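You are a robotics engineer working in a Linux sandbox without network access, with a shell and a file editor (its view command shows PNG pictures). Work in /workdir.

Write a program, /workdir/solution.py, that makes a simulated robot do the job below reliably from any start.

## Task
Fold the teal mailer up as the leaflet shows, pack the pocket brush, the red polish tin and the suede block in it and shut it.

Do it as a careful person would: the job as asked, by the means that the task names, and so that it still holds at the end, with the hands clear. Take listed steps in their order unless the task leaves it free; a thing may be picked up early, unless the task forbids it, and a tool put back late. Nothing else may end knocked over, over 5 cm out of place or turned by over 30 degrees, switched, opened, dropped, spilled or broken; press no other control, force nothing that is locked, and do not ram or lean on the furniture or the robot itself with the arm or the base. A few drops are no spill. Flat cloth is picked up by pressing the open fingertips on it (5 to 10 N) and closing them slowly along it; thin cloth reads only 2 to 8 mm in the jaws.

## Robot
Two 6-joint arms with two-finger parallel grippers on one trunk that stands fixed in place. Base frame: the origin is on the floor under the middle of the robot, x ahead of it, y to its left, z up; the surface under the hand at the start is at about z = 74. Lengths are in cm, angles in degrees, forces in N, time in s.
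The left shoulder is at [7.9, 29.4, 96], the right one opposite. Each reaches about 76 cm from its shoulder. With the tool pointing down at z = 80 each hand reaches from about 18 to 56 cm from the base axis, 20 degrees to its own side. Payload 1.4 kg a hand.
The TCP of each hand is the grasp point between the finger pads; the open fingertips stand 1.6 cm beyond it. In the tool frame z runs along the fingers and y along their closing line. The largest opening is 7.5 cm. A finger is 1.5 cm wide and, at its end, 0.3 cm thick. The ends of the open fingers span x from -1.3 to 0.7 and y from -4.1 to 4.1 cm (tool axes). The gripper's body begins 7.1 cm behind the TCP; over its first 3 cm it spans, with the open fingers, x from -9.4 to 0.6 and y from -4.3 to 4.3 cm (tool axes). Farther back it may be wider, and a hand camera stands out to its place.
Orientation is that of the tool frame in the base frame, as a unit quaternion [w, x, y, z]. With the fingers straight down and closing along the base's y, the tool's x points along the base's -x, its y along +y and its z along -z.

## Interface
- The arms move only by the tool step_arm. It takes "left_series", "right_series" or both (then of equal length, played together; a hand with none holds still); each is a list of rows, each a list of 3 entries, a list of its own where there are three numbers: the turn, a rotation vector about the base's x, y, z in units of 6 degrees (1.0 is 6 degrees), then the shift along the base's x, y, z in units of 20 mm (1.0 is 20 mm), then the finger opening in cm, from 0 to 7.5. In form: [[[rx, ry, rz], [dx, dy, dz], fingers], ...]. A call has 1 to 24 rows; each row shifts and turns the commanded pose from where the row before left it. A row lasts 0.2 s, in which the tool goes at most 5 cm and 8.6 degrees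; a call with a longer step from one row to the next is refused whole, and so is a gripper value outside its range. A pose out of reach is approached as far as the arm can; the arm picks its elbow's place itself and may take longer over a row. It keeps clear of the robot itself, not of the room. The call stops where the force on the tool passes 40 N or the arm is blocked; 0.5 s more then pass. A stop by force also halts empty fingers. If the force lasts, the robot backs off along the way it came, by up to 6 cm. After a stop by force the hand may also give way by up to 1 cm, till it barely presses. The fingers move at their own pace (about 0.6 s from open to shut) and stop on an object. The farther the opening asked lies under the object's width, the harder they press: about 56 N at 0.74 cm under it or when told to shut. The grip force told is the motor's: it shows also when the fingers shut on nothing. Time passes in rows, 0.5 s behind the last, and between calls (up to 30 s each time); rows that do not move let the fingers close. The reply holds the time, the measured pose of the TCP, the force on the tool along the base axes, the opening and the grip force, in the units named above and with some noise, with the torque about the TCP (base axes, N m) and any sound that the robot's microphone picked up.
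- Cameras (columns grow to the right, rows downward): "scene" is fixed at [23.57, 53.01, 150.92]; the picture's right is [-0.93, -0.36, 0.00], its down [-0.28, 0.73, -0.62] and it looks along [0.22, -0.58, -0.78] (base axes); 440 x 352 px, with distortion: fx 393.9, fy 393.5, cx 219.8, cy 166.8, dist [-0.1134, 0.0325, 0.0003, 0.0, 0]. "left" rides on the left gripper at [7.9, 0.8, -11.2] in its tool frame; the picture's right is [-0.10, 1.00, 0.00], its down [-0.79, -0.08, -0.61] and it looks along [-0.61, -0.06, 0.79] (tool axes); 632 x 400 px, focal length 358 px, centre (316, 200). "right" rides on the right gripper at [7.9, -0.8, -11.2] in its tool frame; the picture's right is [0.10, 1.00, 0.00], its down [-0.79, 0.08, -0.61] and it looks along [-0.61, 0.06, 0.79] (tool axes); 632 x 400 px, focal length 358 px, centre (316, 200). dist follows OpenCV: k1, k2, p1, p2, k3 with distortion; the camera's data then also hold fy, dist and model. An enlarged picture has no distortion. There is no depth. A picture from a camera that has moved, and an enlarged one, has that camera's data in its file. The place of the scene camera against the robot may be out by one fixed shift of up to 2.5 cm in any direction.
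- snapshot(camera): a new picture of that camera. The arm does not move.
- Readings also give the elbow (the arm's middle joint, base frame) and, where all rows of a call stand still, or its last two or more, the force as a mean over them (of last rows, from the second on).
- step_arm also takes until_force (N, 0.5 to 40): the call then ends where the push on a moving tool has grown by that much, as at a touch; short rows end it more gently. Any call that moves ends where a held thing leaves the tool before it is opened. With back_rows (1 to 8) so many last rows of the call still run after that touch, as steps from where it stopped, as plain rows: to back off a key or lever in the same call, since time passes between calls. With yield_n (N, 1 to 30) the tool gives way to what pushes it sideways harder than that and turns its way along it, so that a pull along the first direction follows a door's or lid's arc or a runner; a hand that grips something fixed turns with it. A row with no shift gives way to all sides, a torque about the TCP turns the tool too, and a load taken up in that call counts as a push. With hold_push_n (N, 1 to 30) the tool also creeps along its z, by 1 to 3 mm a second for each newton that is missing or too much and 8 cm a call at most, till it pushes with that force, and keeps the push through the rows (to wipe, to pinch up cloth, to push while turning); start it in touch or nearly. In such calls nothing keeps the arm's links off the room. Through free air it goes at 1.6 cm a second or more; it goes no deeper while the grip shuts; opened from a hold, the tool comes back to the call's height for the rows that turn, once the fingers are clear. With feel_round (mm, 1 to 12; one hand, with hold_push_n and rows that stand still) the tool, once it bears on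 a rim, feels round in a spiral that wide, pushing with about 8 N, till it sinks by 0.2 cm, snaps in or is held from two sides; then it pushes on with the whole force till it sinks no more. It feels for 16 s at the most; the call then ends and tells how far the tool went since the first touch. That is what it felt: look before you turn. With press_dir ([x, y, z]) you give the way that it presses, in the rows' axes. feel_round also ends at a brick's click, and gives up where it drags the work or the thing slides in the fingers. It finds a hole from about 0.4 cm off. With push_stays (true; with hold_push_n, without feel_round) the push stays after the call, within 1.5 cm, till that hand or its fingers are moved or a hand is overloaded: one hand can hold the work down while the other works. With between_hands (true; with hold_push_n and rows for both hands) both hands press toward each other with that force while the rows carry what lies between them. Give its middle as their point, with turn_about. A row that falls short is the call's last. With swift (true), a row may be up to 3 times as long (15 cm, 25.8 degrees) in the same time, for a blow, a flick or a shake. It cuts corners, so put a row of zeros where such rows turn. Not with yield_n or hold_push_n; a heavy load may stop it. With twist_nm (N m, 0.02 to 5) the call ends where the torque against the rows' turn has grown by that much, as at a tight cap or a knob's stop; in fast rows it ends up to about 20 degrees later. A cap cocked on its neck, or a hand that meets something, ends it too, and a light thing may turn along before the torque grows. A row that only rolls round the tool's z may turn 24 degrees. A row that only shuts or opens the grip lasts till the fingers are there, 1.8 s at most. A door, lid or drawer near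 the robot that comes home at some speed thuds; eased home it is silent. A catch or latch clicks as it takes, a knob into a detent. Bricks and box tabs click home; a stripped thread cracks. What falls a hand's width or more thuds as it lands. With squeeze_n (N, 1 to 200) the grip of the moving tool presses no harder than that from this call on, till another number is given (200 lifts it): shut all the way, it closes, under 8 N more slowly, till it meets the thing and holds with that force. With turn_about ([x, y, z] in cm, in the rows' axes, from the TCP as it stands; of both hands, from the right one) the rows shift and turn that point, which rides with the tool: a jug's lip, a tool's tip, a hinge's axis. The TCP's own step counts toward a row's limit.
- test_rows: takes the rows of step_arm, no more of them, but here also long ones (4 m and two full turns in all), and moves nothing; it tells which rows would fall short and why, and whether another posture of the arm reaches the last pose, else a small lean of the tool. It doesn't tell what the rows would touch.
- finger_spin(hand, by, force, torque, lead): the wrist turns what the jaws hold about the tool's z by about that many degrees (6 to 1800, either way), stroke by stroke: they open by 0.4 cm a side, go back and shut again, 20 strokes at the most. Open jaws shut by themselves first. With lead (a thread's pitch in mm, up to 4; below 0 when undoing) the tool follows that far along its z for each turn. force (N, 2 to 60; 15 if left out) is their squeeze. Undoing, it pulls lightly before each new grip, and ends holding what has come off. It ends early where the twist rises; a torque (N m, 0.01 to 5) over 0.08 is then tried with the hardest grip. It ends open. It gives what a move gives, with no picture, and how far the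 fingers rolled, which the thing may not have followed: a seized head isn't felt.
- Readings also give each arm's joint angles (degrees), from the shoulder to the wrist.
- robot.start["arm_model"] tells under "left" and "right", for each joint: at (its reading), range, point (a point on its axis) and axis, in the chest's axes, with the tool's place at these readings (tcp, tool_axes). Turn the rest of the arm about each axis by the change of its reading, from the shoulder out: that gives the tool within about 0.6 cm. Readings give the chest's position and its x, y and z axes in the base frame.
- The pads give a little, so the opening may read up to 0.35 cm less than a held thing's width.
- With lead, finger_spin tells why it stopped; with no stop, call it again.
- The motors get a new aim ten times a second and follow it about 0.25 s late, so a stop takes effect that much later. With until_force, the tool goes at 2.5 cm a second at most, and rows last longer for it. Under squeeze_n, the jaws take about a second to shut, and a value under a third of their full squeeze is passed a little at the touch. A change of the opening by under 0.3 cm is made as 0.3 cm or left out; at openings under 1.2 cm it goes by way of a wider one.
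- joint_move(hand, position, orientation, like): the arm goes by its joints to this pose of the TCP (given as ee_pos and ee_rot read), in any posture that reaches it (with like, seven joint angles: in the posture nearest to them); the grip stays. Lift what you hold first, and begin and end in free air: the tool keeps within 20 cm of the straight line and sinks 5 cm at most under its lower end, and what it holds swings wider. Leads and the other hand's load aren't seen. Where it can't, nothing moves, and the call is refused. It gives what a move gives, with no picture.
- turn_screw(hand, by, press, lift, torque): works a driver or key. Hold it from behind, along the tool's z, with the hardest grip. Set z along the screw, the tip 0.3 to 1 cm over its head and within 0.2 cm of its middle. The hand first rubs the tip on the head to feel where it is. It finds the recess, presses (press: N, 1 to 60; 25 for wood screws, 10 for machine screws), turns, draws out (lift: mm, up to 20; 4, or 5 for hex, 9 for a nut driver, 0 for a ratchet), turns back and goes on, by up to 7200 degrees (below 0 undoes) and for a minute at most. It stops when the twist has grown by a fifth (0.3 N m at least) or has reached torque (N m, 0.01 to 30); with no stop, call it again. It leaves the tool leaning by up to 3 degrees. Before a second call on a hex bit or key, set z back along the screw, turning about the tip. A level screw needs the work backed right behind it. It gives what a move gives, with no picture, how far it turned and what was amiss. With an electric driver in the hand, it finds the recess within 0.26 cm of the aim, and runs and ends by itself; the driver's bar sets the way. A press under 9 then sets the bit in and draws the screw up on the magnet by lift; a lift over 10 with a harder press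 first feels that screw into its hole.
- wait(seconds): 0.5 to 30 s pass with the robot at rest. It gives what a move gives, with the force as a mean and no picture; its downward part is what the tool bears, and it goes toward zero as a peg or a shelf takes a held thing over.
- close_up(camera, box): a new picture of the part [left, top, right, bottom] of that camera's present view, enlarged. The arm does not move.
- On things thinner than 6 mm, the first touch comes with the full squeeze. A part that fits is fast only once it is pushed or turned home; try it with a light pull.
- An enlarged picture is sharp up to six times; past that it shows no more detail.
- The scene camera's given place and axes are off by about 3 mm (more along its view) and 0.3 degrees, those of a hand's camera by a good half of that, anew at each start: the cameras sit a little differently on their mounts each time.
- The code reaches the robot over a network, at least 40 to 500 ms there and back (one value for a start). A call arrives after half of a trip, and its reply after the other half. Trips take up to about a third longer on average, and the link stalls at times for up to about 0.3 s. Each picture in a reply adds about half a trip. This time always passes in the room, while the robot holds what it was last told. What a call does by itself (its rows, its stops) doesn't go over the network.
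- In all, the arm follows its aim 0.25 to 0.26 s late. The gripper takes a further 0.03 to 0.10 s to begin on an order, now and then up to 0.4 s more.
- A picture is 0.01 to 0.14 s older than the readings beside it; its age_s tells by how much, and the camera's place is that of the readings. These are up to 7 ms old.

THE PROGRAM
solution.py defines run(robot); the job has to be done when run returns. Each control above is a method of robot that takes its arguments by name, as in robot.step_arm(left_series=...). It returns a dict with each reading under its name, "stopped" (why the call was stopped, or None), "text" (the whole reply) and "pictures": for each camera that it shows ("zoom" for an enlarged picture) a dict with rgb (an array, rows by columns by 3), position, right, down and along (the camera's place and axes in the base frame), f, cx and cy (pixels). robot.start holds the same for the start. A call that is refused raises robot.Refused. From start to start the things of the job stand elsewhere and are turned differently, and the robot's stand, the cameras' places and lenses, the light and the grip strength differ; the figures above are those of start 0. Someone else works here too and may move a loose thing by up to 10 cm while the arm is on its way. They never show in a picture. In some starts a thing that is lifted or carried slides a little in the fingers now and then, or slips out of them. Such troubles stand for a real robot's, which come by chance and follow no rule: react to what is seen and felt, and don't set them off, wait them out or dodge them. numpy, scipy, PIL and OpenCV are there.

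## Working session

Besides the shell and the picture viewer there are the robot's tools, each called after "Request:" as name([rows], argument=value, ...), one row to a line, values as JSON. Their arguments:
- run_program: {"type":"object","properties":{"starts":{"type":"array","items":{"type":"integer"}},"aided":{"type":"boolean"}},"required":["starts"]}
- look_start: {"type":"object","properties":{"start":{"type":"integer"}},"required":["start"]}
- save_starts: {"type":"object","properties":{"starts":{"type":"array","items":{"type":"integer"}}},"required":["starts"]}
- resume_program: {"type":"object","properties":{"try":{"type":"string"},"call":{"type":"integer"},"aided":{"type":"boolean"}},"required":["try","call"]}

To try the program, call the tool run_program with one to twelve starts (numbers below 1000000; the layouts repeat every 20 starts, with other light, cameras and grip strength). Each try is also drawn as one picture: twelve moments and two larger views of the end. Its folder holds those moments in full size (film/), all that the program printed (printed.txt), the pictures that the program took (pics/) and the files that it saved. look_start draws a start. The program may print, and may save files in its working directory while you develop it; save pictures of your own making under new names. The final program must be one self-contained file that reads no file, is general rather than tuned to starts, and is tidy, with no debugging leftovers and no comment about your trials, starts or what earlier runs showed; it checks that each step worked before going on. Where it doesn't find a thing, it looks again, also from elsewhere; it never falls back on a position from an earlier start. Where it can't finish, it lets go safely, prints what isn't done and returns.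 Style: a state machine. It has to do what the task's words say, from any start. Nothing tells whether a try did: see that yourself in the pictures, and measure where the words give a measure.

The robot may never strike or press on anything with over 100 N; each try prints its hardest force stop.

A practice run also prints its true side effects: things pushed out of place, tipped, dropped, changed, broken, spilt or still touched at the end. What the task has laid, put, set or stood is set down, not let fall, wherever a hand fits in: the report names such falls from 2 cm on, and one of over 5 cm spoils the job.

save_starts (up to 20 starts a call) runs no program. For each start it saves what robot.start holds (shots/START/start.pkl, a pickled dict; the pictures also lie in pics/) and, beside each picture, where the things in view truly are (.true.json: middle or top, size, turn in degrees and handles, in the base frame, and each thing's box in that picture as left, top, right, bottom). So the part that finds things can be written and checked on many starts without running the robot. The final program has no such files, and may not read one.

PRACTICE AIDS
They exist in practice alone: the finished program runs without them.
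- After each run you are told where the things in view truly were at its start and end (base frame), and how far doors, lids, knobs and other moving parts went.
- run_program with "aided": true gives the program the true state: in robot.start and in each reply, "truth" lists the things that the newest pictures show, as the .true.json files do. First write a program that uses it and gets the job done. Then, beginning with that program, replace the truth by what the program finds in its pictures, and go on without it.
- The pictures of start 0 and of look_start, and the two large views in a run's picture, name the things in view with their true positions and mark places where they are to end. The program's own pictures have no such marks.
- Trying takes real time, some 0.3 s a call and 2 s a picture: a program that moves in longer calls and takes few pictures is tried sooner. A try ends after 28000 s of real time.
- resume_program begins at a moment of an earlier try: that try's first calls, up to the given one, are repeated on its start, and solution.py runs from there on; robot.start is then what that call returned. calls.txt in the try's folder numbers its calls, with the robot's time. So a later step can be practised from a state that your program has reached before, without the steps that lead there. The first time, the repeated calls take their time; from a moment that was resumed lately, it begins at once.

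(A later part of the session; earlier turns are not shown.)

Request:
run_program(starts=[8], aided=true)

```text
start 8: the program ran to its end; ended at 1 s after 4 calls; force stops 0; side effects: none; picture: runs/002_start8/film.png
truly, at the start (base frame, cm): teal mailer middle [38.0, 3.8, 74.1], turned -63.0 degrees; pocket brush middle [60.8, 28.7, 75.0], turned 73.0 degrees; teal mailer inside top [38.3, 4.0, 74.2], turned -63.0 degrees; red polish tin middle [55.6, -10.6, 74.9], turned 11.0 degrees; suede block middle [63.1, 9.1, 75.0], turned 17.0 degrees; teal mailer left inner wall middle [30.6, 18.4, 74.1], turned to -0.0 degrees (shut 90.0, open 0.0); teal mailer left wall top middle [31.9, 15.9, 74.1], turned to -0.0 degrees (shut 90.0, open 0.0); teal mailer right front ear middle [35.9, -8.3, 74.1], turned to 0.0 degrees (shut 90.0, open 0.0); teal mailer left outer wall middle [33.2, 13.4, 74.1], turned to -0.0 degrees (shut 90.0, open 0.0); teal mailer left back ear middle [40.0, 15.9, 74.1], turned to 0.0 degrees (shut 90.0, open 0.0); teal mailer front wall middle [31.3, 0.5, 74.1], turned to 0.0 degrees (shut 90.0, open 0.0); teal mailer left front ear middle [27.0, 9.4, 74.1], turned to -0.0 degrees (shut 90.0, open 0.0); teal mailer right outer wall middle [42.8, -5.8, 74.1], turned to 0.0 degrees (shut 90.0, open 0.0); teal mailer right wall top middle [44.0, -8.3, 74.1], turned to -0.0 degrees (shut 90.0, open 0.0); teal mailer left lid wing middle [47.2, 18.7, 74.1], turned to 0.0 degrees (shut 90.0, open 0.0); teal mailer right inner wall middle [45.3, -10.8, 74.1], turned to -0.0 degrees (shut 90.0, open 0.0)
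truly, at the end (base frame, cm): teal mailer middle [38.0, 3.8, 74.1], turned -63.0 degrees; pocket brush middle [60.8, 28.7, 75.0], turned 73.0 degrees; teal mailer inside top [38.3, 4.0, 74.2], turned -63.0 degrees; red polish tin middle [55.6, -10.6, 74.9], turned 11.0 degrees; suede block middle [63.1, 9.1, 75.0], turned 17.0 degrees; teal mailer left inner wall middle [30.6, 18.4, 74.1], turned to -0.0 degrees (shut 90.0, open 0.0); teal mailer left wall top middle [31.9, 15.9, 74.1], turned to -0.0 degrees (shut 90.0, open 0.0); teal mailer right front ear middle [35.9, -8.3, 74.1], turned to 0.0 degrees (shut 90.0, open 0.0); teal mailer left outer wall middle [33.2, 13.4, 74.1], turned to -0.0 degrees (shut 90.0, open 0.0); teal mailer left back ear middle [40.0, 15.9, 74.1], turned to 0.0 degrees (shut 90.0, open 0.0); teal mailer front wall middle [31.3, 0.5, 74.1], turned to 0.0 degrees (shut 90.0, open 0.0); teal mailer left front ear middle [27.0, 9.4, 74.1], turned to -0.0 degrees (shut 90.0, open 0.0); teal mailer right outer wall middle [42.8, -5.8, 74.1], turned to 0.0 degrees (shut 90.0, open 0.0); teal mailer right wall top middle [44.0, -8.3, 74.1], turned to -0.0 degrees (shut 90.0, open 0.0); teal mailer left lid wing middle [47.2, 18.7, 74.1], turned to 0.0 degrees (shut 90.0, open 0.0); teal mailer right inner wall middle [45.3, -10.8, 74.1], turned to -0.0 degrees (shut 90.0, open 0.0)
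truly, parts that move: teal mailer left inner wall turns from 90 (shut) to 0 (open) degrees: -0 at the start, -0 to -0 on the way, -0 at the end; teal mailer left wall top turns from 90 (shut) to 0 (open) degrees: -0 at the start, -0 to -0 on the way, -0 at the end; teal mailer right front ear turns from 90 (shut) to 0 (open) degrees: 0 at the start, 0 to 0 on the way, 0 at the end; teal mailer left outer wall turns from 90 (shut) to 0 (open) degrees: -0 at the start, -0 to -0 on the way, -0 at the end; teal mailer left back ear turns from 90 (shut) to 0 (open) degrees: 0 at the start, 0 to 0 on the way, 0 at the end; teal mailer front wall turns from 90 (shut) to 0 (open) degrees: 0 at the start, 0 to 0 on the way, 0 at the end; teal mailer left front ear turns from 90 (shut) to 0 (open) degrees: -0 at the start, -0 to -0 on the way, -0 at the end; teal mailer right outer wall turns from 90 (shut) to 0 (open) degrees: 0 at the start, 0 to 0 on the way, 0 at the end
ize': [12.2, 7.1], 'yaw': -63.0}
{'name': 'red polish tin', 'centre': [55.6, -10.6, 74.9], 'size': [5.4, 5.4, 1.8], 'yaw': 11.0, 'tilt': 0, 'foot_top_z': [74.0, 75.8]}
{'name': 'suede block', 'centre': [63.1, 9.1, 75.0], 'size': [2.4, 6.2, 1.8], 'yaw': 17.0, 'tilt': 5, 'foot_top_z': [74.0, 76.0]}
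{'name': 'teal mailer left inner wall', 'centre': [30.6, 18.4, 74.1], 'handles': [[29.8, 20.0, 74.1]], 'moves': 'turns', 'axis': [0.89, 0.45, 0.0], 'pivot': [31.8, 16.1, 74.1], 'now': -0.0, 'shut_open': [90.0, 0.0]}
{'name': 'teal mailer left wall top', 'centre': [31.9, 15.9, 74.1], 'moves': 'turns', 'axis': [0.89, 0.45, 0.0], 'pivot': [32.0, 15.7, 74.1], 'now': -0.0, 'shut_open': [90.0, 0.0]}
{'name': 'teal mailer right front ear', 'centre': [35.9, -8.3, 74.1], 'handles': [[37.0, -9.6, 74.1]], 'moves': 'turns', 'axis': [-0.89, -0.45, 0.0], 'pivot': [34.8, -6.6, 74.1], 'now': 0.0, 'shut_open': [90.0, 0.0]}
{'name': 'teal mailer left outer wall', 'centre': [33.2, 13.4, 74.1], 'moves': 'turns', 'axis': [0.89, 0.45, 0.0], 'pivot': [34.3, 11.0, 74.1], 'now': -0.0, 'shut_open': [90.0, 0.0]}
{'name': 'teal mailer left back ear', 'centre': [40.0, 15.9, 74.1], 'handles': [[39.0, 17.2, 74.1]], 'moves': 'turns', 'axis': [0.89, 0.45, 0.0], 'pivot': [41.1, 14.2, 74.1], 'now': 0.0, 'shut_open': [90.0, 0.0]}
{'name': 'teal mailer front wall', 'centre': [31.3, 0.5, 74.1], 'moves': 'turns', 'axis': [-0.45, 0.89, 0.0], 'pivot': [33.6, 1.6, 74.1], 'now': 0.0, 'shut_open': [90.0, 0.0]}
{'name': 'teal mailer left front ear', 'centre': [27.0, 9.4, 74.1], 'handles': [[26.6, 11.0, 74.1]], 'moves': 'turns', 'axis': [0.89, 0.45, 0.0], 'pivot': [27.7, 7.4, 74.1], 'now': -0.0, 'shut_open': [90.0, 0.0]}
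{'name': 'teal mailer right outer wall', 'centre': [42.8, -5.8, 74.1], 'moves': 'turns', 'axis': [-0.89, -0.45, 0.0], 'pivot': [41.6, -3.4, 74.1], 'now': 0.0, 'shut_open': [90.0, 0.0]}
{'name': 'teal mailer right wall top', 'centre': [44.0, -8.3, 74.1], 'moves': 'turns', 'axis': [-0.89, -0.45, 0.0], 'pivot': [43.9, -8.1, 74.1], 'now': -0.0, 'shut_open': [90.0, 0.0]}
{'name': 'teal mailer left lid wing', 'centre': [47.2, 18.7, 74.1], 'handles': [[47.3, 20.6, 74.1]], 'moves': 'turns', 'axis': [0.89, 0.45, 0.0], 'pivot': [47.8, 16.9, 74.1], 'now': 0.0, 'shut_open': [90.0, 0.0]}
{'name': 'teal mailer right inner wall', 'centre': [45.3, -10.8, 74.1], 'handles': [[46.1, -12.4, 74.1]], 'moves': 'turns', 'axis': [-0.89, -0.45, 0.0], 'pivot': [44.1, -8.5, 74.1], 'now': -0.0, 'shut_open': [90.0, 0.0]}
```

```bash
cd /workdir; ls -R runs/002_start8; head -c 2500 runs/002_start8/printed.txt; cat runs/002_start8/calls.txt; python3 - <<'EOF'
import pkgutil
print([m.name for m in pkgutil.iter_modules() if 'site-packages' in str(getattr(m.module_finder,'path',''))])
EOF
```

```text
runs/002_start8:
calls.txt
film
film.png
pics
printed.txt
solution.py

runs/002_start8/film:
00_0s.png
01_0s.png
02_0s.png
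03_0s.png
04_0s.png
05_0s.png
06_1s.png
07_1s.png
08_1s.png
09_1s.png
10_1s.png
11_1s.png

runs/002_start8/pics:
000_left.json
000_left.png
000_right.json
000_right.png
000_scene.json
000_scene.png
001_zoom.json
001_zoom.png
002_zoom.json
002_zoom.png
003_zoom.json
003_zoom.png
004_zoom.json
004_zoom.png
dict_keys(['stopped', 'text', 'time', 'left_ee_pos', 'left_ee_rot', 'left_contact_force', 'left_wrist_torque', 'left_finger_gap', 'left_gripper_force', 'left_joint angles', 'left_elbow', 'right_ee_pos', 'right_ee_rot', 'right_contact_force', 'right_wrist_torque', 'right_finger_gap', 'right_gripper_force', 'right_joint angles', 'right_elbow', 'chest position', 'chest axes', 'truth', 'pictures', 'arm_model'])
['Refused', 'start']
2.33 times; it has an f, cx and cy of its own
{'name': 'teal mailer', 'centre': [38.0, 3.8, 74.1], 'size': [16.1, 9.7, 0.2], 'yaw': -63.0, 'tilt': 0, 'foot_top_z': [74.0, 74.2]}
{'name': 'pocket brush', 'centre': [60.8, 28.7, 75.0], 'size': [2.8, 8.0, 2.0], 'yaw': 73.0, 'tilt': 0, 'foot_top_z': [74.0, 76.0]}
{'name': 'teal mailer inside', 'top': [38.3, 4.0, 74.2], 'size': [12.2, 7.1], 'yaw': -63.0}
{'name': 'red polish tin', 'centre': [55.6, -10.6, 74.9], 'size': [5.4, 5.4, 1.8], 'yaw': 11.0, 'tilt': 0, 'foot_top_z': [74.0, 75.8]}
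{'name': 'suede block', 'centre': [63.1, 9.1, 75.0], 'size': [2.4, 6.2, 1.8], 'yaw': 17.0, 'tilt': 5, 'foot_top_z': [74.0, 76.0]}
{'name': 'teal mailer left inner wall', 'centre': [30.6, 18.4, 74.1], 'handles': [[29.8, 20.0, 74.1]], 'moves': 'turns', 'axis': [0.89, 0.45, 0.0], 'pivot': [31.8, 16.1, 74.1], 'now': -0.0, 'shut_open': [90.0, 0.0]}
{'name': 'teal mailer left wall top', 'centre': [31.9, 15.9, 74.1], 'moves': 'turns', 'axis': [0.89, 0.45, 0.0], 'pivot': [32.0, 15.7, 74.1], 'now': -0.0, 'shut_open': [90.0, 0.0]}
{'name': 'teal mailer right front ear', 'centre': [35.9, -8.3, 74.1], 'handles': [[37.0, -9.6, 74.1]], 'moves': 'turns', 'axis': [-0.89, -0.45, 0.0], 'pivot': [34.8, -6.6, 74.1], 'now': 0.0, 'shut_open': [90.0, 0.0]}
{'name': 'teal mailer left outer wall', 'centre': [33.2, 13.4, 74.1], 'moves': 'turns', 'axis': [0.89, 0.45, 0.0], 'pivot': [34.3, 11.0, 74.1], 'now': -0.0, 'shut_open': [90.0, 0.0]}
{'name': 'teal mailer left back ear', 'centre': [40.0, 15.9, 74.1], 'handles': [[39.0, 17.2, 74.1]], 'moves': 'turns', 'axis': [0.89, 0.45, 0.0], 'pivot': [41.1, 14.2, 74.1], 'now': 0.0, 'shut_open': [90.0, 0.0]}
{'name': 'teal mailer front wall', 'centre': [31.3, 0.5, 74.1], 'moves': 'turns', 'axis': [-0.45, 0.89, 0.0], 'pivot': [33.6, 1.6, 74.1], 'now': 0.0, 'shut_open': [90.0, 0.0]}
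{'name': 'teal mailer left front ear', 'centre': [27.0, 9.4, 74.1], 'handles': [[26.6, 11.0, 74.1]], 'moves': 'turns', 'axis': [0.89, 0.45, 0.0], 'pivot': [27.7, 7.4, 74.1], 'now': -0.0, 'shut_open': [90.0, 0.0]}
{'1 0.1 s close_up
2 0.2 s close_up
3 0.3 s close_up
4 0.4 s close_up
['OpenGL', 'PIL', 'absl', 'etils', 'fsspec', 'glfw', 'importlib_resources', 'mujoco', 'numpy', 'scipy', 'typing_extensions', 'zipp']
```

View /workdir/runs/002_start8/pics/001_zoom.png

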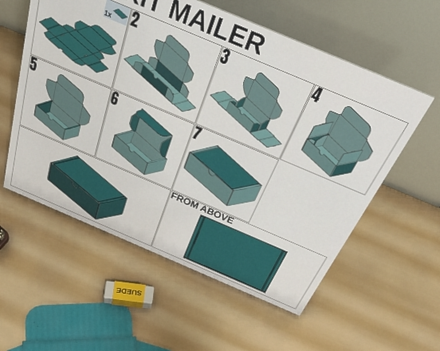

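View /workdir/runs/002_start8/pics/004_zoom.png

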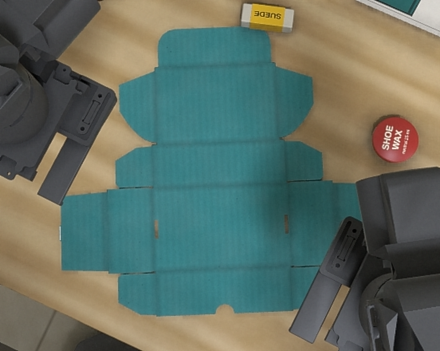

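View /workdir/runs/002_start8/film.png

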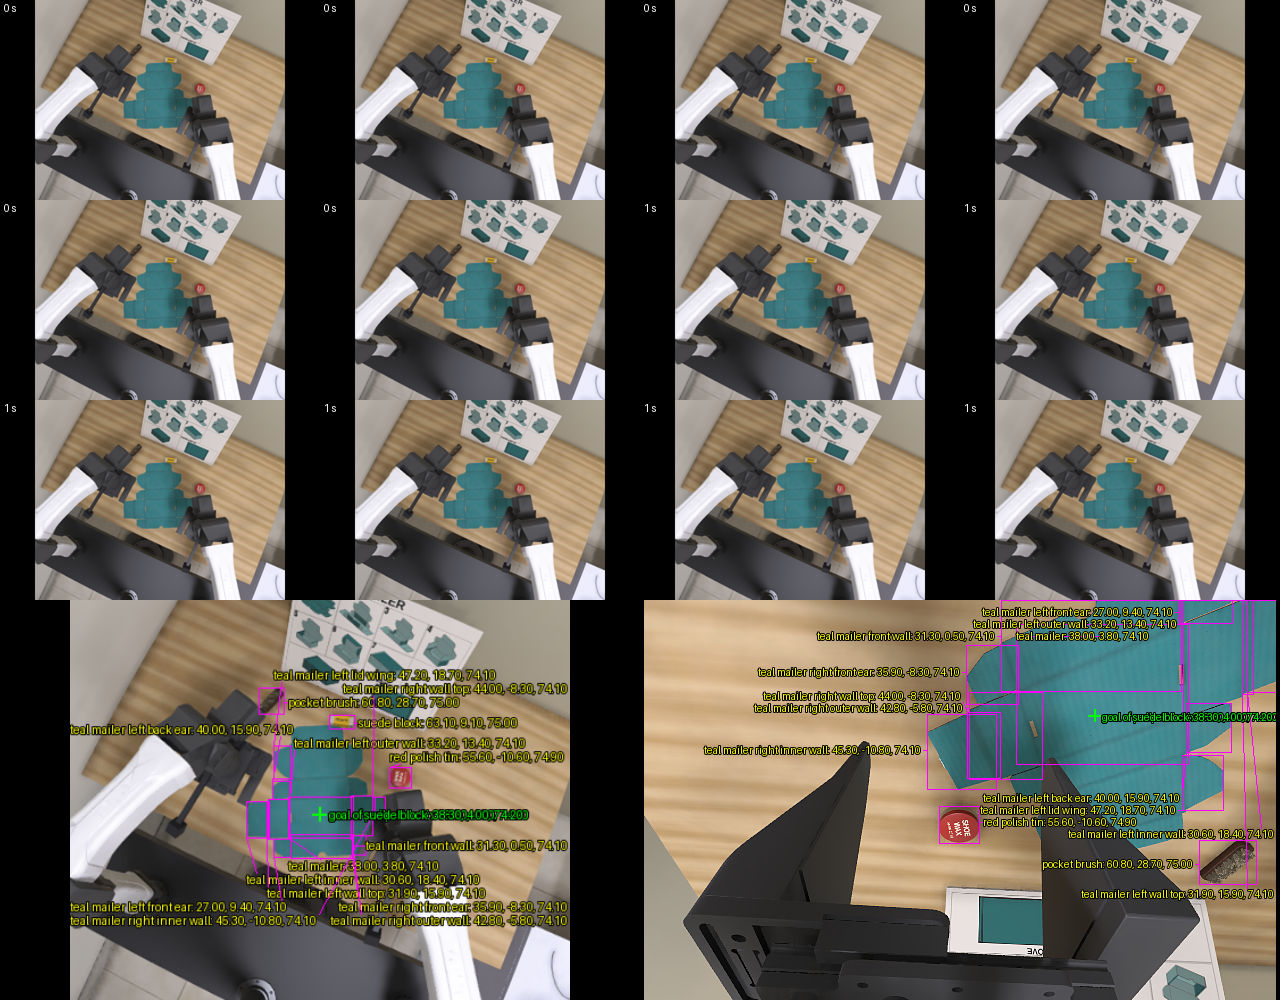

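```bash
cd /workdir; cat > solution.py <<'EOF'
import numpy as np
def run(robot):
    for b in ([300,30,373,88],[350,45,423,103],[280,75,353,133],[335,85,408,143],[367,60,440,118],[265,85,385,180]):
        r=robot.close_up(camera='scene',box=b)
    rows=[[[0,-1.0,0],[-0.0,0,0.3],7.5]]*6
    r=robot.step_arm(left_series=rows)
    print(r['text']); print(r['pictures'].keys())
    r=robot.snapshot(camera='left')
    print(r['text']); print(r['pictures'].keys())
EOF
```

```text
(no output)
```

Request:
run_program(starts=[3])

```text
start 3: the program ran to its end; ended at 5 s after 8 calls; force stops 0; side effects: none; picture: runs/003_start3/film.png
truly, at the start (base frame, cm): teal mailer middle [28.2, -7.1, 74.1], turned -118.0 degrees; pocket brush middle [50.3, 16.8, 75.0], turned -76.0 degrees; teal mailer inside top [28.6, -7.3, 74.2], turned -118.0 degrees; red polish tin middle [56.4, -25.9, 74.9], turned -64.0 degrees; suede block middle [43.7, -28.9, 74.9], turned 125.0 degrees; teal mailer left inner wall middle [35.9, 7.3, 74.1], turned to -0.0 degrees (shut 90.0, open 0.0); teal mailer left wall top middle [34.6, 4.8, 74.1], turned to -0.0 degrees (shut 90.0, open 0.0); teal mailer right back ear middle [30.0, -19.3, 74.1], turned to 0.0 degrees (shut 90.0, open 0.0); teal mailer left outer wall middle [33.2, 2.3, 74.1], turned to -0.0 degrees (shut 90.0, open 0.0); teal mailer right lid wing middle [37.1, -22.2, 74.1], turned to 0.0 degrees (shut 90.0, open 0.0); teal mailer left front ear middle [26.5, 5.1, 74.1], turned to -0.0 degrees (shut 90.0, open 0.0); teal mailer right wall top middle [21.9, -19.1, 74.1], turned to -0.0 degrees (shut 90.0, open 0.0); teal mailer right inner wall middle [20.6, -21.5, 74.1], turned to -0.0 degrees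 (shut 90.0, open 0.0); teal mailer right outer wall middle [23.2, -16.6, 74.1], turned to -0.0 degrees (shut 90.0, open 0.0); teal mailer left back ear middle [39.3, -1.8, 74.1], turned to 0.0 degrees (shut 90.0, open 0.0); teal mailer back wall middle [34.8, -10.6, 74.1], turned to -0.0 degrees (shut 90.0, open 0.0)
truly, at the end (base frame, cm): teal mailer middle [28.2, -7.1, 74.1], turned -118.0 degrees; pocket brush middle [50.3, 16.8, 75.0], turned -76.0 degrees; teal mailer inside top [28.6, -7.3, 74.2], turned -118.0 degrees; red polish tin middle [56.4, -25.9, 74.9], turned -64.0 degrees; suede block middle [43.7, -28.9, 74.9], turned 125.0 degrees; teal mailer right back ear middle [30.0, -19.3, 74.1], turned to 0.0 degrees (shut 90.0, open 0.0); teal mailer right lid wing middle [37.1, -22.2, 74.1], turned to 0.0 degrees (shut 90.0, open 0.0); teal mailer right wall top middle [21.9, -19.1, 74.1], turned to -0.0 degrees (shut 90.0, open 0.0); teal mailer right inner wall middle [20.6, -21.5, 74.1], turned to -0.0 degrees (shut 90.0, open 0.0); teal mailer right outer wall middle [23.2, -16.6, 74.1], turned to -0.0 degrees (shut 90.0, open 0.0); teal mailer left inner wall middle [35.9, 7.3, 74.1], turned to -0.0 degrees (shut 90.0, open 0.0); teal mailer left wall top middle [34.6, 4.8, 74.1], turned to -0.0 degrees (shut 90.0, open 0.0); teal mailer left outer wall middle [33.2, 2.3, 74.1], turned to -0.0 degrees (shut 90.0, open 0.0); teal mailer left front ear middle [26.5, 5.1, 74.1], turned to -0.0 degrees (shut 90.0, open 0.0); teal mailer back wall middle [34.8, -10.6, 74.1], turned to -0.0 degrees (shut 90.0, open 0.0); teal mailer lid middle [41.3, -14.0, 74.1], turned to -0.0 degrees (shut 90.0, open 0.0)
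truly, parts that move: teal mailer left inner wall turns from 90 (shut) to 0 (open) degrees: -0 at the start, -0 to -0 on the way, -0 at the end; teal mailer left wall top turns from 90 (shut) to 0 (open) degrees: -0 at the start, -0 to -0 on the way, -0 at the end; teal mailer right back ear turns from 90 (shut) to 0 (open) degrees: 0 at the start, 0 to 0 on the way, 0 at the end; teal mailer left outer wall turns from 90 (shut) to 0 (open) degrees: -0 at the start, -0 to -0 on the way, -0 at the end; teal mailer right lid wing turns from 90 (shut) to 0 (open) degrees: 0 at the start, 0 to 0 on the way, 0 at the end; teal mailer left front ear turns from 90 (shut) to 0 (open) degrees: -0 at the start, -0 to -0 on the way, -0 at the end; teal mailer right wall top turns from 90 (shut) to 0 (open) degrees: -0 at the start, -0 to -0 on the way, -0 at the end; teal mailer right inner wall turns from 90 (shut) to 0 (open) degrees: -0 at the start, -0 to -0 on the way, -0 at the end
time: 4.6
left_ee_pos: [32.57, 8.31, 98.68]
left_ee_rot: [0.31, 0.003, 0.951, 0.003]
left_contact_force: [2.0, -1.8, 2.1]
left_wrist_torque: [0.04, 0.19, -0.04]
left_finger_gap: 7.51
left_gripper_force: 0.1
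left_joint angles: [47.0, -1.5, 0.0, 107.6, 47.6, 115.7, 40.5]
left_elbow: [6.88, 29.0, 122.4]
right_ee_pos: [30.91, -24.76, 95.04]
right_ee_rot: [0.001, 0.0, 1.0, -0.003]
right_contact_force: [0.9, -0.4, -0.5]
right_wrist_torque: [-0.02, 0.01, 0.01]
right_finger_gap: 7.51
right_gripper_force: 0.1
right_joint angles: [10.3, 5.9, 0.0, 105.1, 69.0, 90.3, 10.3]
right_elbow: [10.6, -29.19, 122.3]
left joints allow a turn about the tool's z of: [170.0, -70.0]
chest position: [0.01, 0.0, 96.0]
chest axes: [[1.0, 0.0, 0.0], [0.0, 1.0, 0.0], [0.0, 0.0, 1.0]]
dict_keys([])
taken
dict_keys(['left'])
```

```bash
cd /workdir; ls runs/003_start3/pics; python3 -c "
from PIL import Image
import glob
fs=sorted(glob.glob('runs/003_start3/pics/*zoom.png'))
W=Image.new('RGB',(440*3,352*2))
for i,f in enumerate(fs):
    W.paste(Image.open(f),((i%3)*440,(i//3)*352))
W.save('view/a.png')
"
```

```text
000_left.json
000_left.png
000_right.json
000_right.png
000_scene.json
000_scene.png
001_zoom.json
001_zoom.png
002_zoom.json
002_zoom.png
003_zoom.json
003_zoom.png
004_zoom.json
004_zoom.png
005_zoom.json
005_zoom.png
006_zoom.json
006_zoom.png
008_left.json
008_left.png
```

View /workdir/view/a.png

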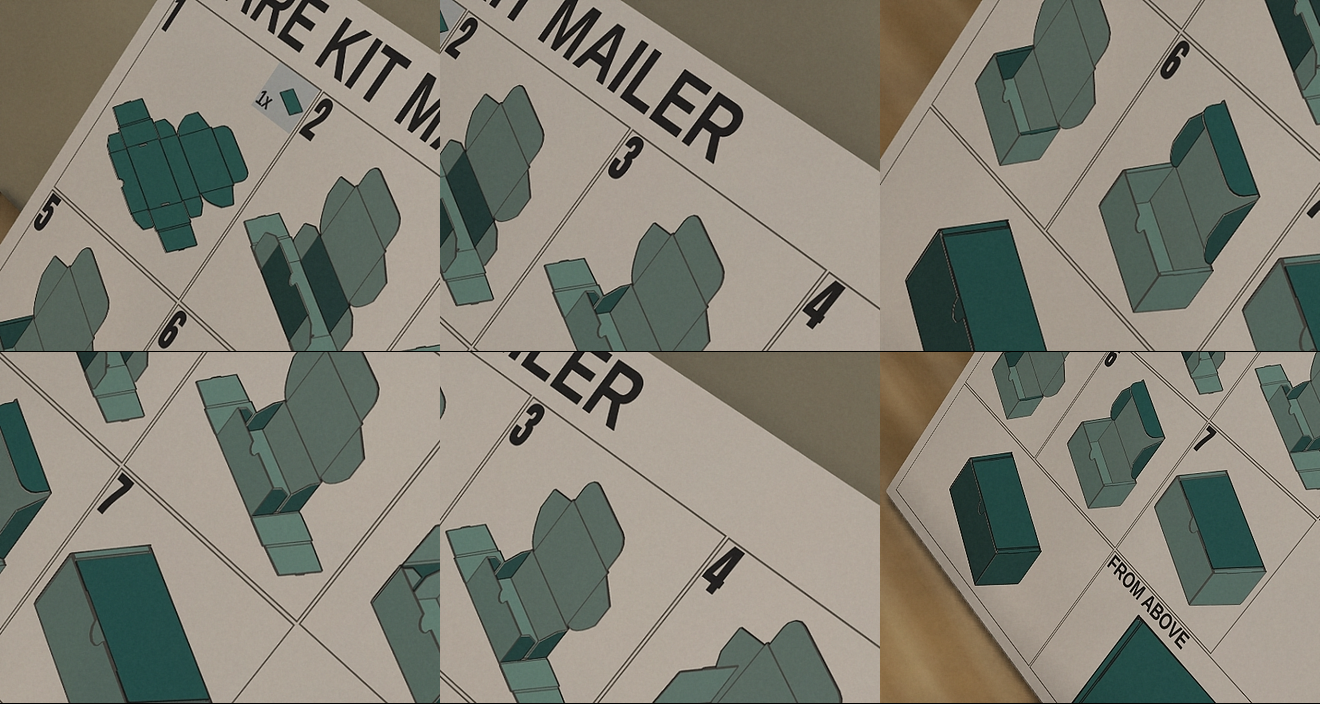

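View /workdir/runs/003_start3/pics/008_left.png

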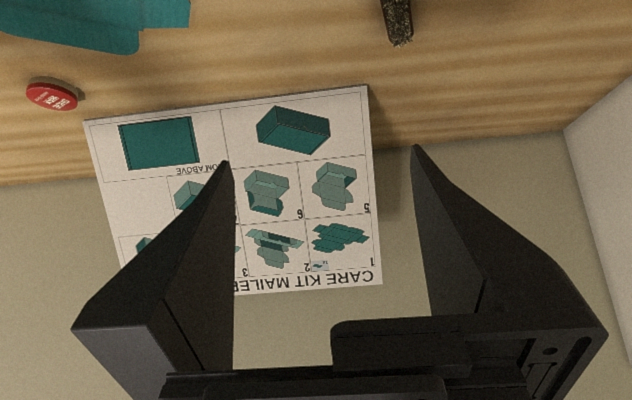

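```bash
cd /workdir; mkdir -p dev; cat > dev/kin0.py <<'EOF'
import pickle, numpy as np
from scipy.spatial.transform import Rotation as Rot
np.set_printoptions(precision=3,suppress=True,linewidth=150)
for s in (0,3,8):
  d=pickle.load(open(f'shots/{s}/start.pkl','rb'))
  for h in ('left','right'):
    m=d['arm_model'][h]
    at=np.array(m['at']);P=np.array(m['point']);A=np.array(m['axis']);tcp=np.array(m['tcp']);T=np.array(m['tool_axes'])
    q=np.array([0,0,0,90,0,90,0.])
    for i in range(7):
        if i==2: continue
        R=Rot.from_rotvec(A[i]/np.linalg.norm(A[i])*np.radians(q[i]-at[i])).as_matrix()
        P[i+1:]=(P[i+1:]-P[i])@R.T+P[i]; A[i+1:]=A[i+1:]@R.T; tcp=R@(tcp-P[i])+P[i]; T=T@R.T
    print(s,h,d['chest position'],d['chest axes'][0]); 
    if s==0: print(np.c_[P,A]); 
    print(tcp); print(T.ravel())
EOF
python3 dev/kin0.py; python3 -c "
import pickle
for s in range(20):
    d=pickle.load(open(f'/workdir/shots/{s}/start.pkl','rb'))
    p=d['pictures']
    print(s,d['left_ee_pos'],d['right_ee_pos'],d['chest position'],p['scene']['position'],p['scene']['f'],p['scene']['rgb'].shape,p['left']['f'],p['right']['f'],p['left']['rgb'].shape)
"
```

```text
0 left [-0.0, 0.01, 96.0] [1.0, -0.0004, 0.0]
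[[ 6.    30.    -4.09   0.     0.    -1.   ]
 [ 8.005 29.997  0.    -0.     1.     0.   ]
 [ 8.005 29.997  0.     0.     0.     0.   ]
 [ 8.002 29.995 26.403 -0.     1.    -0.   ]
 [32.501 30.001 32.401 -0.     1.    -0.   ]
 [39.905 29.998 36.345  0.     0.     1.   ]
 [43.432 30.002 32.4   -1.     0.     0.   ]]
[56.536 29.996 27.992]
[-0. -0. -1.  0.  1. -0.  1. -0. -0.]
0 right [-0.0, 0.01, 96.0] [1.0, -0.0004, 0.0]
[[  6.    -30.     -4.09    0.      0.      1.   ]
 [  8.    -29.993   0.     -0.      1.      0.   ]
 [  8.    -29.993   0.      0.      0.      0.   ]
 [  7.997 -29.999  26.404  -0.      1.     -0.   ]
 [ 32.5   -29.996  32.398  -0.      1.     -0.   ]
 [ 39.894 -30.001  36.344  -0.      0.     -1.   ]
 [ 43.431 -29.998  32.395   1.      0.     -0.   ]]
[ 56.529 -29.991  27.999]
[ 0.  0. -1. -0.  1.  0.  1.  0. -0.]
3 left [0.01, 0.0, 96.0] [1.0, -0.0004, 0.0]
[56.541 30.    28.002]
[ 0.  0. -1. -0.  1.  0.  1.  0.  0.]
3 right [0.01, 0.0, 96.0] [1.0, -0.0004, 0.0]
[ 56.529 -30.004  28.005]
[ 0. -0. -1.  0.  1. -0.  1. -0.  0.]
8 left [0.02, 0.01, 95.99] [1.0, -0.0004, 0.0]
[56.532 29.996 28.004]
[-0.  0. -1. -0.  1.  0.  1.  0. -0.]
8 right [0.02, 0.01, 95.99] [1.0, -0.0004, 0.0]
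[ 56.538 -30.003  27.998]
[-0. -0. -1.  0.  1.  0.  1. -0. -0.]
0 [34.33, 19.76, 95.17] [29.93, -14.67, 102.34] [-0.0, 0.01, 96.0] [ 23.57  53.01 150.92] 393.9 (352, 440, 3) 358.4 358.4 (400, 632, 3)
1 [31.79, 9.79, 95.29] [35.04, -18.01, 95.18] [-0.0, -0.01, 95.99] [ 19.19  41.07 161.64] 398.6 (352, 440, 3) 358.4 358.4 (400, 632, 3)
2 [32.22, 9.19, 95.21] [33.08, -21.84, 100.27] [0.0, -0.02, 96.01] [ 11.45 -97.79 160.07] 441.2 (352, 440, 3) 358.4 358.4 (400, 632, 3)
3 [32.46, 8.3, 95.19] [30.89, -24.75, 95.04] [0.01, 0.0, 96.0] [ 24.49 -71.02 136.04] 441.2 (352, 440, 3) 358.4 358.4 (400, 632, 3)
4 [28.96, 16.63, 102.15] [28.01, -43.29, 99.21] [-0.01, 0.0, 95.99] [ -2.31  51.59 137.38] 347.4 (352, 440, 3) 358.4 358.4 (400, 632, 3)
5 [31.16, 30.08, 95.17] [29.78, -40.36, 94.75] [-0.0, -0.0, 95.99] [  1.04 -37.6  171.84] 441.2 (352, 440, 3) 358.4 358.4 (400, 632, 3)
6 [35.97, 16.45, 95.2] [30.87, -12.47, 98.52] [-0.0, -0.01, 96.0] [  8.96 -64.89 134.07] 400.2 (352, 440, 3) 358.4 358.4 (400, 632, 3)
7 [32.86, 22.0, 95.08] [32.61, -7.98, 95.3] [-0.02, 0.0, 95.99] [-37.27 -75.04 212.66] 441.2 (352, 440, 3) 358.4 358.4 (400, 632, 3)
8 [33.22, 21.39, 98.46] [31.23, -11.56, 99.08] [0.02, 0.01, 95.99] [ 32.29   0.68 169.43] 323.3 (352, 440, 3) 358.4 358.4 (400, 632, 3)
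9 [26.69, 5.27, 95.15] [33.37, -21.19, 97.79] [0.0, -0.01, 96.02] [ 21.9  -78.05 132.11] 413.3 (352, 440, 3) 358.4 358.4 (400, 632, 3)
10 [26.02, 7.79, 100.79] [29.54, -15.56, 99.85] [-0.0, 0.02, 96.0] [  15.24 -100.87  146.39] 441.2 (352, 440, 3) 358.4 358.4 (400, 632, 3)
11 [32.32, 8.45, 95.32] [33.5, -21.09, 95.08] [-0.01, -0.01, 96.01] [  9.61 -30.81 200.31] 441.2 (352, 440, 3) 358.4 358.4 (400, 632, 3)
12 [35.71, 16.5, 95.11] [31.72, -10.13, 95.12] [0.0, -0.0, 95.99] [  2.31  10.48 169.97] 435.6 (352, 440, 3) 358.4 358.4 (400, 632, 3)
13 [30.69, 12.63, 98.07] [33.32, -21.15, 95.09] [0.01, 0.01, 96.0] [ 14.18 -11.84 177.95] 376.1 (352, 440, 3) 358.4 358.4 (400, 632, 3)
14 [31.39, 11.06, 95.17] [25.38, -9.67, 100.97] [-0.02, -0.0, 96.01] [  8.19 -60.69 138.61] 416.8 (352, 440, 3) 358.4 358.4 (400, 632, 3)
15 [34.88, 18.34, 95.11] [25.78, -8.5, 100.56] [-0.01, -0.02, 96.0] [  4.95  -1.28 175.32] 367.7 (352, 440, 3) 358.4 358.4 (400, 632, 3)
16 [32.6, 7.06, 95.33] [30.38, -55.05, 95.25] [0.01, 0.01, 96.0] [  7.27 -75.76 190.69] 408.1 (352, 440, 3) 358.4 358.4 (400, 632, 3)
17 [31.57, 9.91, 95.27] [28.4, -17.52, 99.55] [0.0, 0.02, 96.0] [ 13.5    6.55 168.22] 390.6 (352, 440, 3) 358.4 358.4 (400, 632, 3)
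18 [26.67, 5.53, 95.21] [28.25, -17.54, 102.3] [0.0, 0.0, 95.99] [ -41.39 -140.42  227.53] 441.2 (352, 440, 3) 358.4 358.4 (400, 632, 3)
19 [29.4, 16.18, 101.06] [26.81, -4.83, 95.13] [-0.02, 0.0, 96.02] [ 17.02  47.99 161.89] 376.6 (352, 440, 3) 358.4 358.4 (400, 632, 3)
```

```bash
cd /workdir; python3 -c "
from PIL import Image
W=Image.new('RGB',(440*4,352*2))
for i in range(8):
    W.paste(Image.open(f'shots/{i+12}/pics/000_scene.png'),((i%4)*440,(i//4)*352))
W.save('view/scenes.png')
"
```

```text
(no output)
```

View /workdir/view/scenes.png

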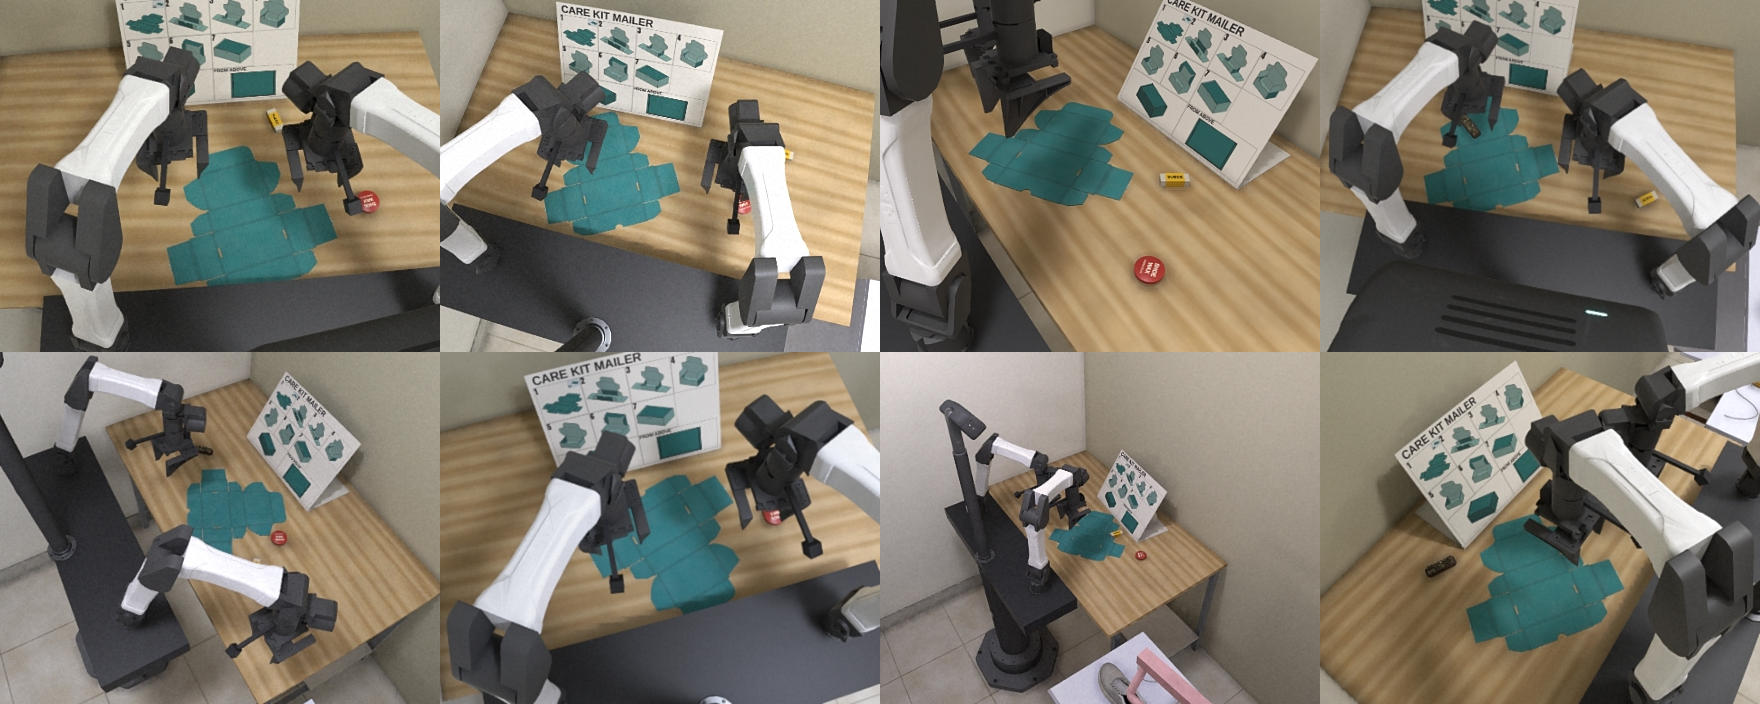

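```bash
cd /workdir; cat > dev/kin.py <<'EOF'
import numpy as np
from scipy.spatial.transform import Rotation as Rot
def rx(a): c,s=np.cos(np.radians(a)),np.sin(np.radians(a)); return np.array([[1,0,0],[0,c,-s],[0,s,c]])
def ry(a): c,s=np.cos(np.radians(a)),np.sin(np.radians(a)); return np.array([[c,0,s],[0,1,0],[-s,0,c]])
def rz(a): c,s=np.cos(np.radians(a)),np.sin(np.radians(a)); return np.array([[c,-s,0],[s,c,0],[0,0,1]])
SIDE={'left':1,'right':-1}
T0=np.array([[0,0,1],[0,1,0],[-1,0,0.]])
LO=np.array([-148,-88,2,-88,2,-118.]);HI=np.array([173,118,175,88,178,118.])
def fk(h,q,full=False):
    s=SIDE[h]
    R1=rz(-s*q[0]); b=np.array([6,30*s,96.]); p2=b+R1@[2,0,0]
    R2=R1@ry(q[1]); p3=p2+R2@[0,0,26.4]
    R3=R2@ry(q[2]-90); p4=p3+R3@[24.5,0,6]
    R4=R3@ry(q[3]); w=p4+R4@[7.4,0,0]
    R5=R4@rz(s*(q[4]-90)); R6=R5@rx(-s*q[5]); R=R6@T0
    p=w+R@[4.4,0,16.64]
    if full: return p,R,dict(b=b,p2=p2,p3=p3,p4=p4,w=w,R1=R1,R2=R2,R3=R3,R4=R4,R5=R5,R6=R6)
    return p,R
def ik(h,p,R):
    s=SIDE[h]
    w=np.asarray(p)-R@[4.4,0,16.64]-[6,30*s,96]
    az=np.degrees(np.arctan2(w[1],w[0]))
    M=rz(-az)@R@T0.T
    q5=np.degrees(np.arcsin(np.clip(M[1,0],-1,1))); phi=np.degrees(np.arctan2(-M[2,0],M[0,0]))
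    if phi<-90: phi+=360
    N=(ry(phi)@rz(q5)).T@M; q6=np.degrees(np.arctan2(N[2,1],N[1,1]))
    r=np.hypot(w[0],w[1])-2-7.4*np.cos(np.radians(phi)); z=w[2]+7.4*np.sin(np.radians(phi))
    L1,L2=26.4,np.hypot(24.5,6); d=np.hypot(r,z)
    c=(d*d-L1*L1-L2*L2)/(2*L1*L2)
    if abs(c)>1: return None
    e=np.arccos(c)
    q2=np.degrees(np.arctan2(r,z)-np.arctan2(L2*np.sin(e),L1+L2*np.cos(e)))
    q3=np.degrees(e)+np.degrees(np.arctan2(6,24.5))
    return np.array([-s*az,q2,q3,phi-q2-(q3-90),90+s*q5,-s*q6])
def margin(h,p,R):
    q=ik(h,p,R)
    if q is None: return -99
    return min((q-LO).min(),(HI-q).min())
def quat(q): return Rot.from_quat([q[1],q[2],q[3],q[0]]).as_matrix()
DOWN=np.array([[-1,0,0],[0,1,0],[0,0,-1.]])
if __name__=='__main__':
    import pickle
    np.set_printoptions(precision=2,suppress=True)
    for s in range(4):
        d=pickle.load(open(f'shots/{s}/start.pkl','rb'))
        for h in SIDE:
            q=np.delete(d[h+'_joint angles'],2)
            p,R=fk(h,q); print(p-d[h+'_ee_pos'],np.degrees(Rot.from_matrix(R@quat(d[h+'_ee_rot']).T).magnitude()).round(2),ik(h,d[h+'_ee_pos'],quat(d[h+'_ee_rot']))-q)
EOF
python3 dev/kin.py
cat > dev/base0.py <<'EOF'
import time, pickle
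np.set_printoptions(precision=2,suppress=True,linewidth=170)
class Arms:
    def __init__(s,robot):
        s.robot=robot; s.r=robot.start
        s.cmd={h:s.pose(h) for h in SIDE}; s.gap={h:s.r[h+'_finger_gap'] for h in SIDE}
        s.gap={h:min(7.5,max(0,g)) for h,g in s.gap.items()}
    def pose(s,h): return np.array(s.r[h+'_ee_pos']),quat(s.r[h+'_ee_rot'])
    def go(s,step=2.0,ang=7.0,hold=0,gap=None,**kw):
        tg={h:kw.pop(h) for h in list(kw) if h in SIDE}
        for h,g in (gap or {}).items():
            s.gap[h]=g; tg.setdefault(h,s.cmd[h])
        tg={h:(np.array(t[0],float),s.cmd[h][1] if t[1] is None else t[1]) for h,t in tg.items()}
        dv={h:(Rot.from_matrix(t[1]@s.cmd[h][1].T).as_rotvec(degrees=True),t[0]-s.cmd[h][0]) for h,t in tg.items()}
        n=int(np.ceil(max(max(np.linalg.norm(a)/ang,np.linalg.norm(b)/step) for a,b in dv.values())))
        n=max(n,1)
        rows={h:[[list(a/n/6),list(b/n/2),s.gap[h]]]*n+[[[0,0,0],[0,0,0],s.gap[h]]]*hold for h,(a,b) in dv.items()}
        for i in range(0,n+hold,24):
            s.r=s.robot.step_arm(**{h+'_series':v[i:i+24] for h,v in rows.items()},**kw)
            if s.r['stopped']: print('STOP',s.r['stopped']); break
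        s.cmd.update(tg)
        return s.r
    def show(s,tag,*hs):
        for h in hs or SIDE:
            p,R=s.pose(h)
            print(tag,h[0],'t',s.r['time'],'p',p,'err',p-s.cmd[h][0],'rot',Rot.from_matrix(R@s.cmd[h][1].T).as_rotvec(degrees=True),'F',s.r[h+'_contact_force'],'g',s.r[h+'_finger_gap'])
EOF
cat > dev/e1.py <<'EOF'
def run(robot):
    A=Arms(robot)
    A.go(left=([35,25,90],DOWN),right=([35,-25,90],DOWN)); A.show('a')
    A.go(left=A.cmd['left'],right=A.cmd['right'],hold=3); A.show('hold')
    for d in ([0,0,-1],[0,0,-1],[0,0,.5],[0,0,.5],[0,0,.5],[0,0,.5],[.3,0,0],[.3,0,0],[.3,0,0],[-.3,0,0],[-.3,0,0],[-.3,0,0],[0,.3,0],[0,.3,0],[0,.3,0],[0,-.3,0],[0,-.3,0],[0,-.3,0]):
        A.go(right=(A.cmd['right'][0]+d,None)); A.show(str(d),'right')
    A.go(right=([35,-30,77.5],DOWN),gap={'right':0}); A.show('low','right')
    for i in range(10):
        A.go(right=(A.cmd['right'][0]+[0,0,-.4],None),hold=1); A.show('down','right')
    print(A.r['text'])
    for i in range(4):
        A.go(right=(A.cmd['right'][0]+[0,0.5,0],None),hold=1); A.show('side','right')
    A.go(right=([35,-20,85],DOWN),gap={'right':4}); A.show('up','right')
    A.go(right=([40,-4,90],DOWN),left=([40,14,86],rx(-55)@rz(-90)@DOWN)); A.show('look')
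    robot.snapshot(camera='left'); robot.snapshot(camera='scene')
    robot.snapshot(camera='right')
EOF
cat dev/kin.py | sed '/^if __name__/,$d' > /tmp/k.py; cat /tmp/k.py dev/base0.py dev/e1.py > solution.py
```

```text
[0.02 0.02 0.03] 0.08 [ 0.03  0.05  0.02 -0.   -0.03 -0.  ]
[0.   0.04 0.02] 0.08 [-0.07  0.01  0.06  0.01 -0.01 -0.09]
[-0.01  0.01 -0.02] 0.09 [ 0.01 -0.04 -0.01 -0.03 -0.01 -0.04]
[ 0.04  0.05 -0.  ] 0.09 [-0.08 -0.06  0.09  0.03 -0.07 -0.1 ]
[0.01 0.01 0.01] 0.07 [-0.01 -0.01  0.05 -0.05 -0.05  0.05]
[ 0.02  0.02 -0.03] 0.03 [-0.02 -0.02 -0.05  0.09  0.01 -0.01]
[-0.    0.02 -0.02] 0.05 [ 0.03  0.02 -0.08  0.05  0.02 -0.01]
[-0.02 -0.02 -0.  ] 0.08 [ 0.06 -0.   -0.01 -0.04  0.06  0.06]
```

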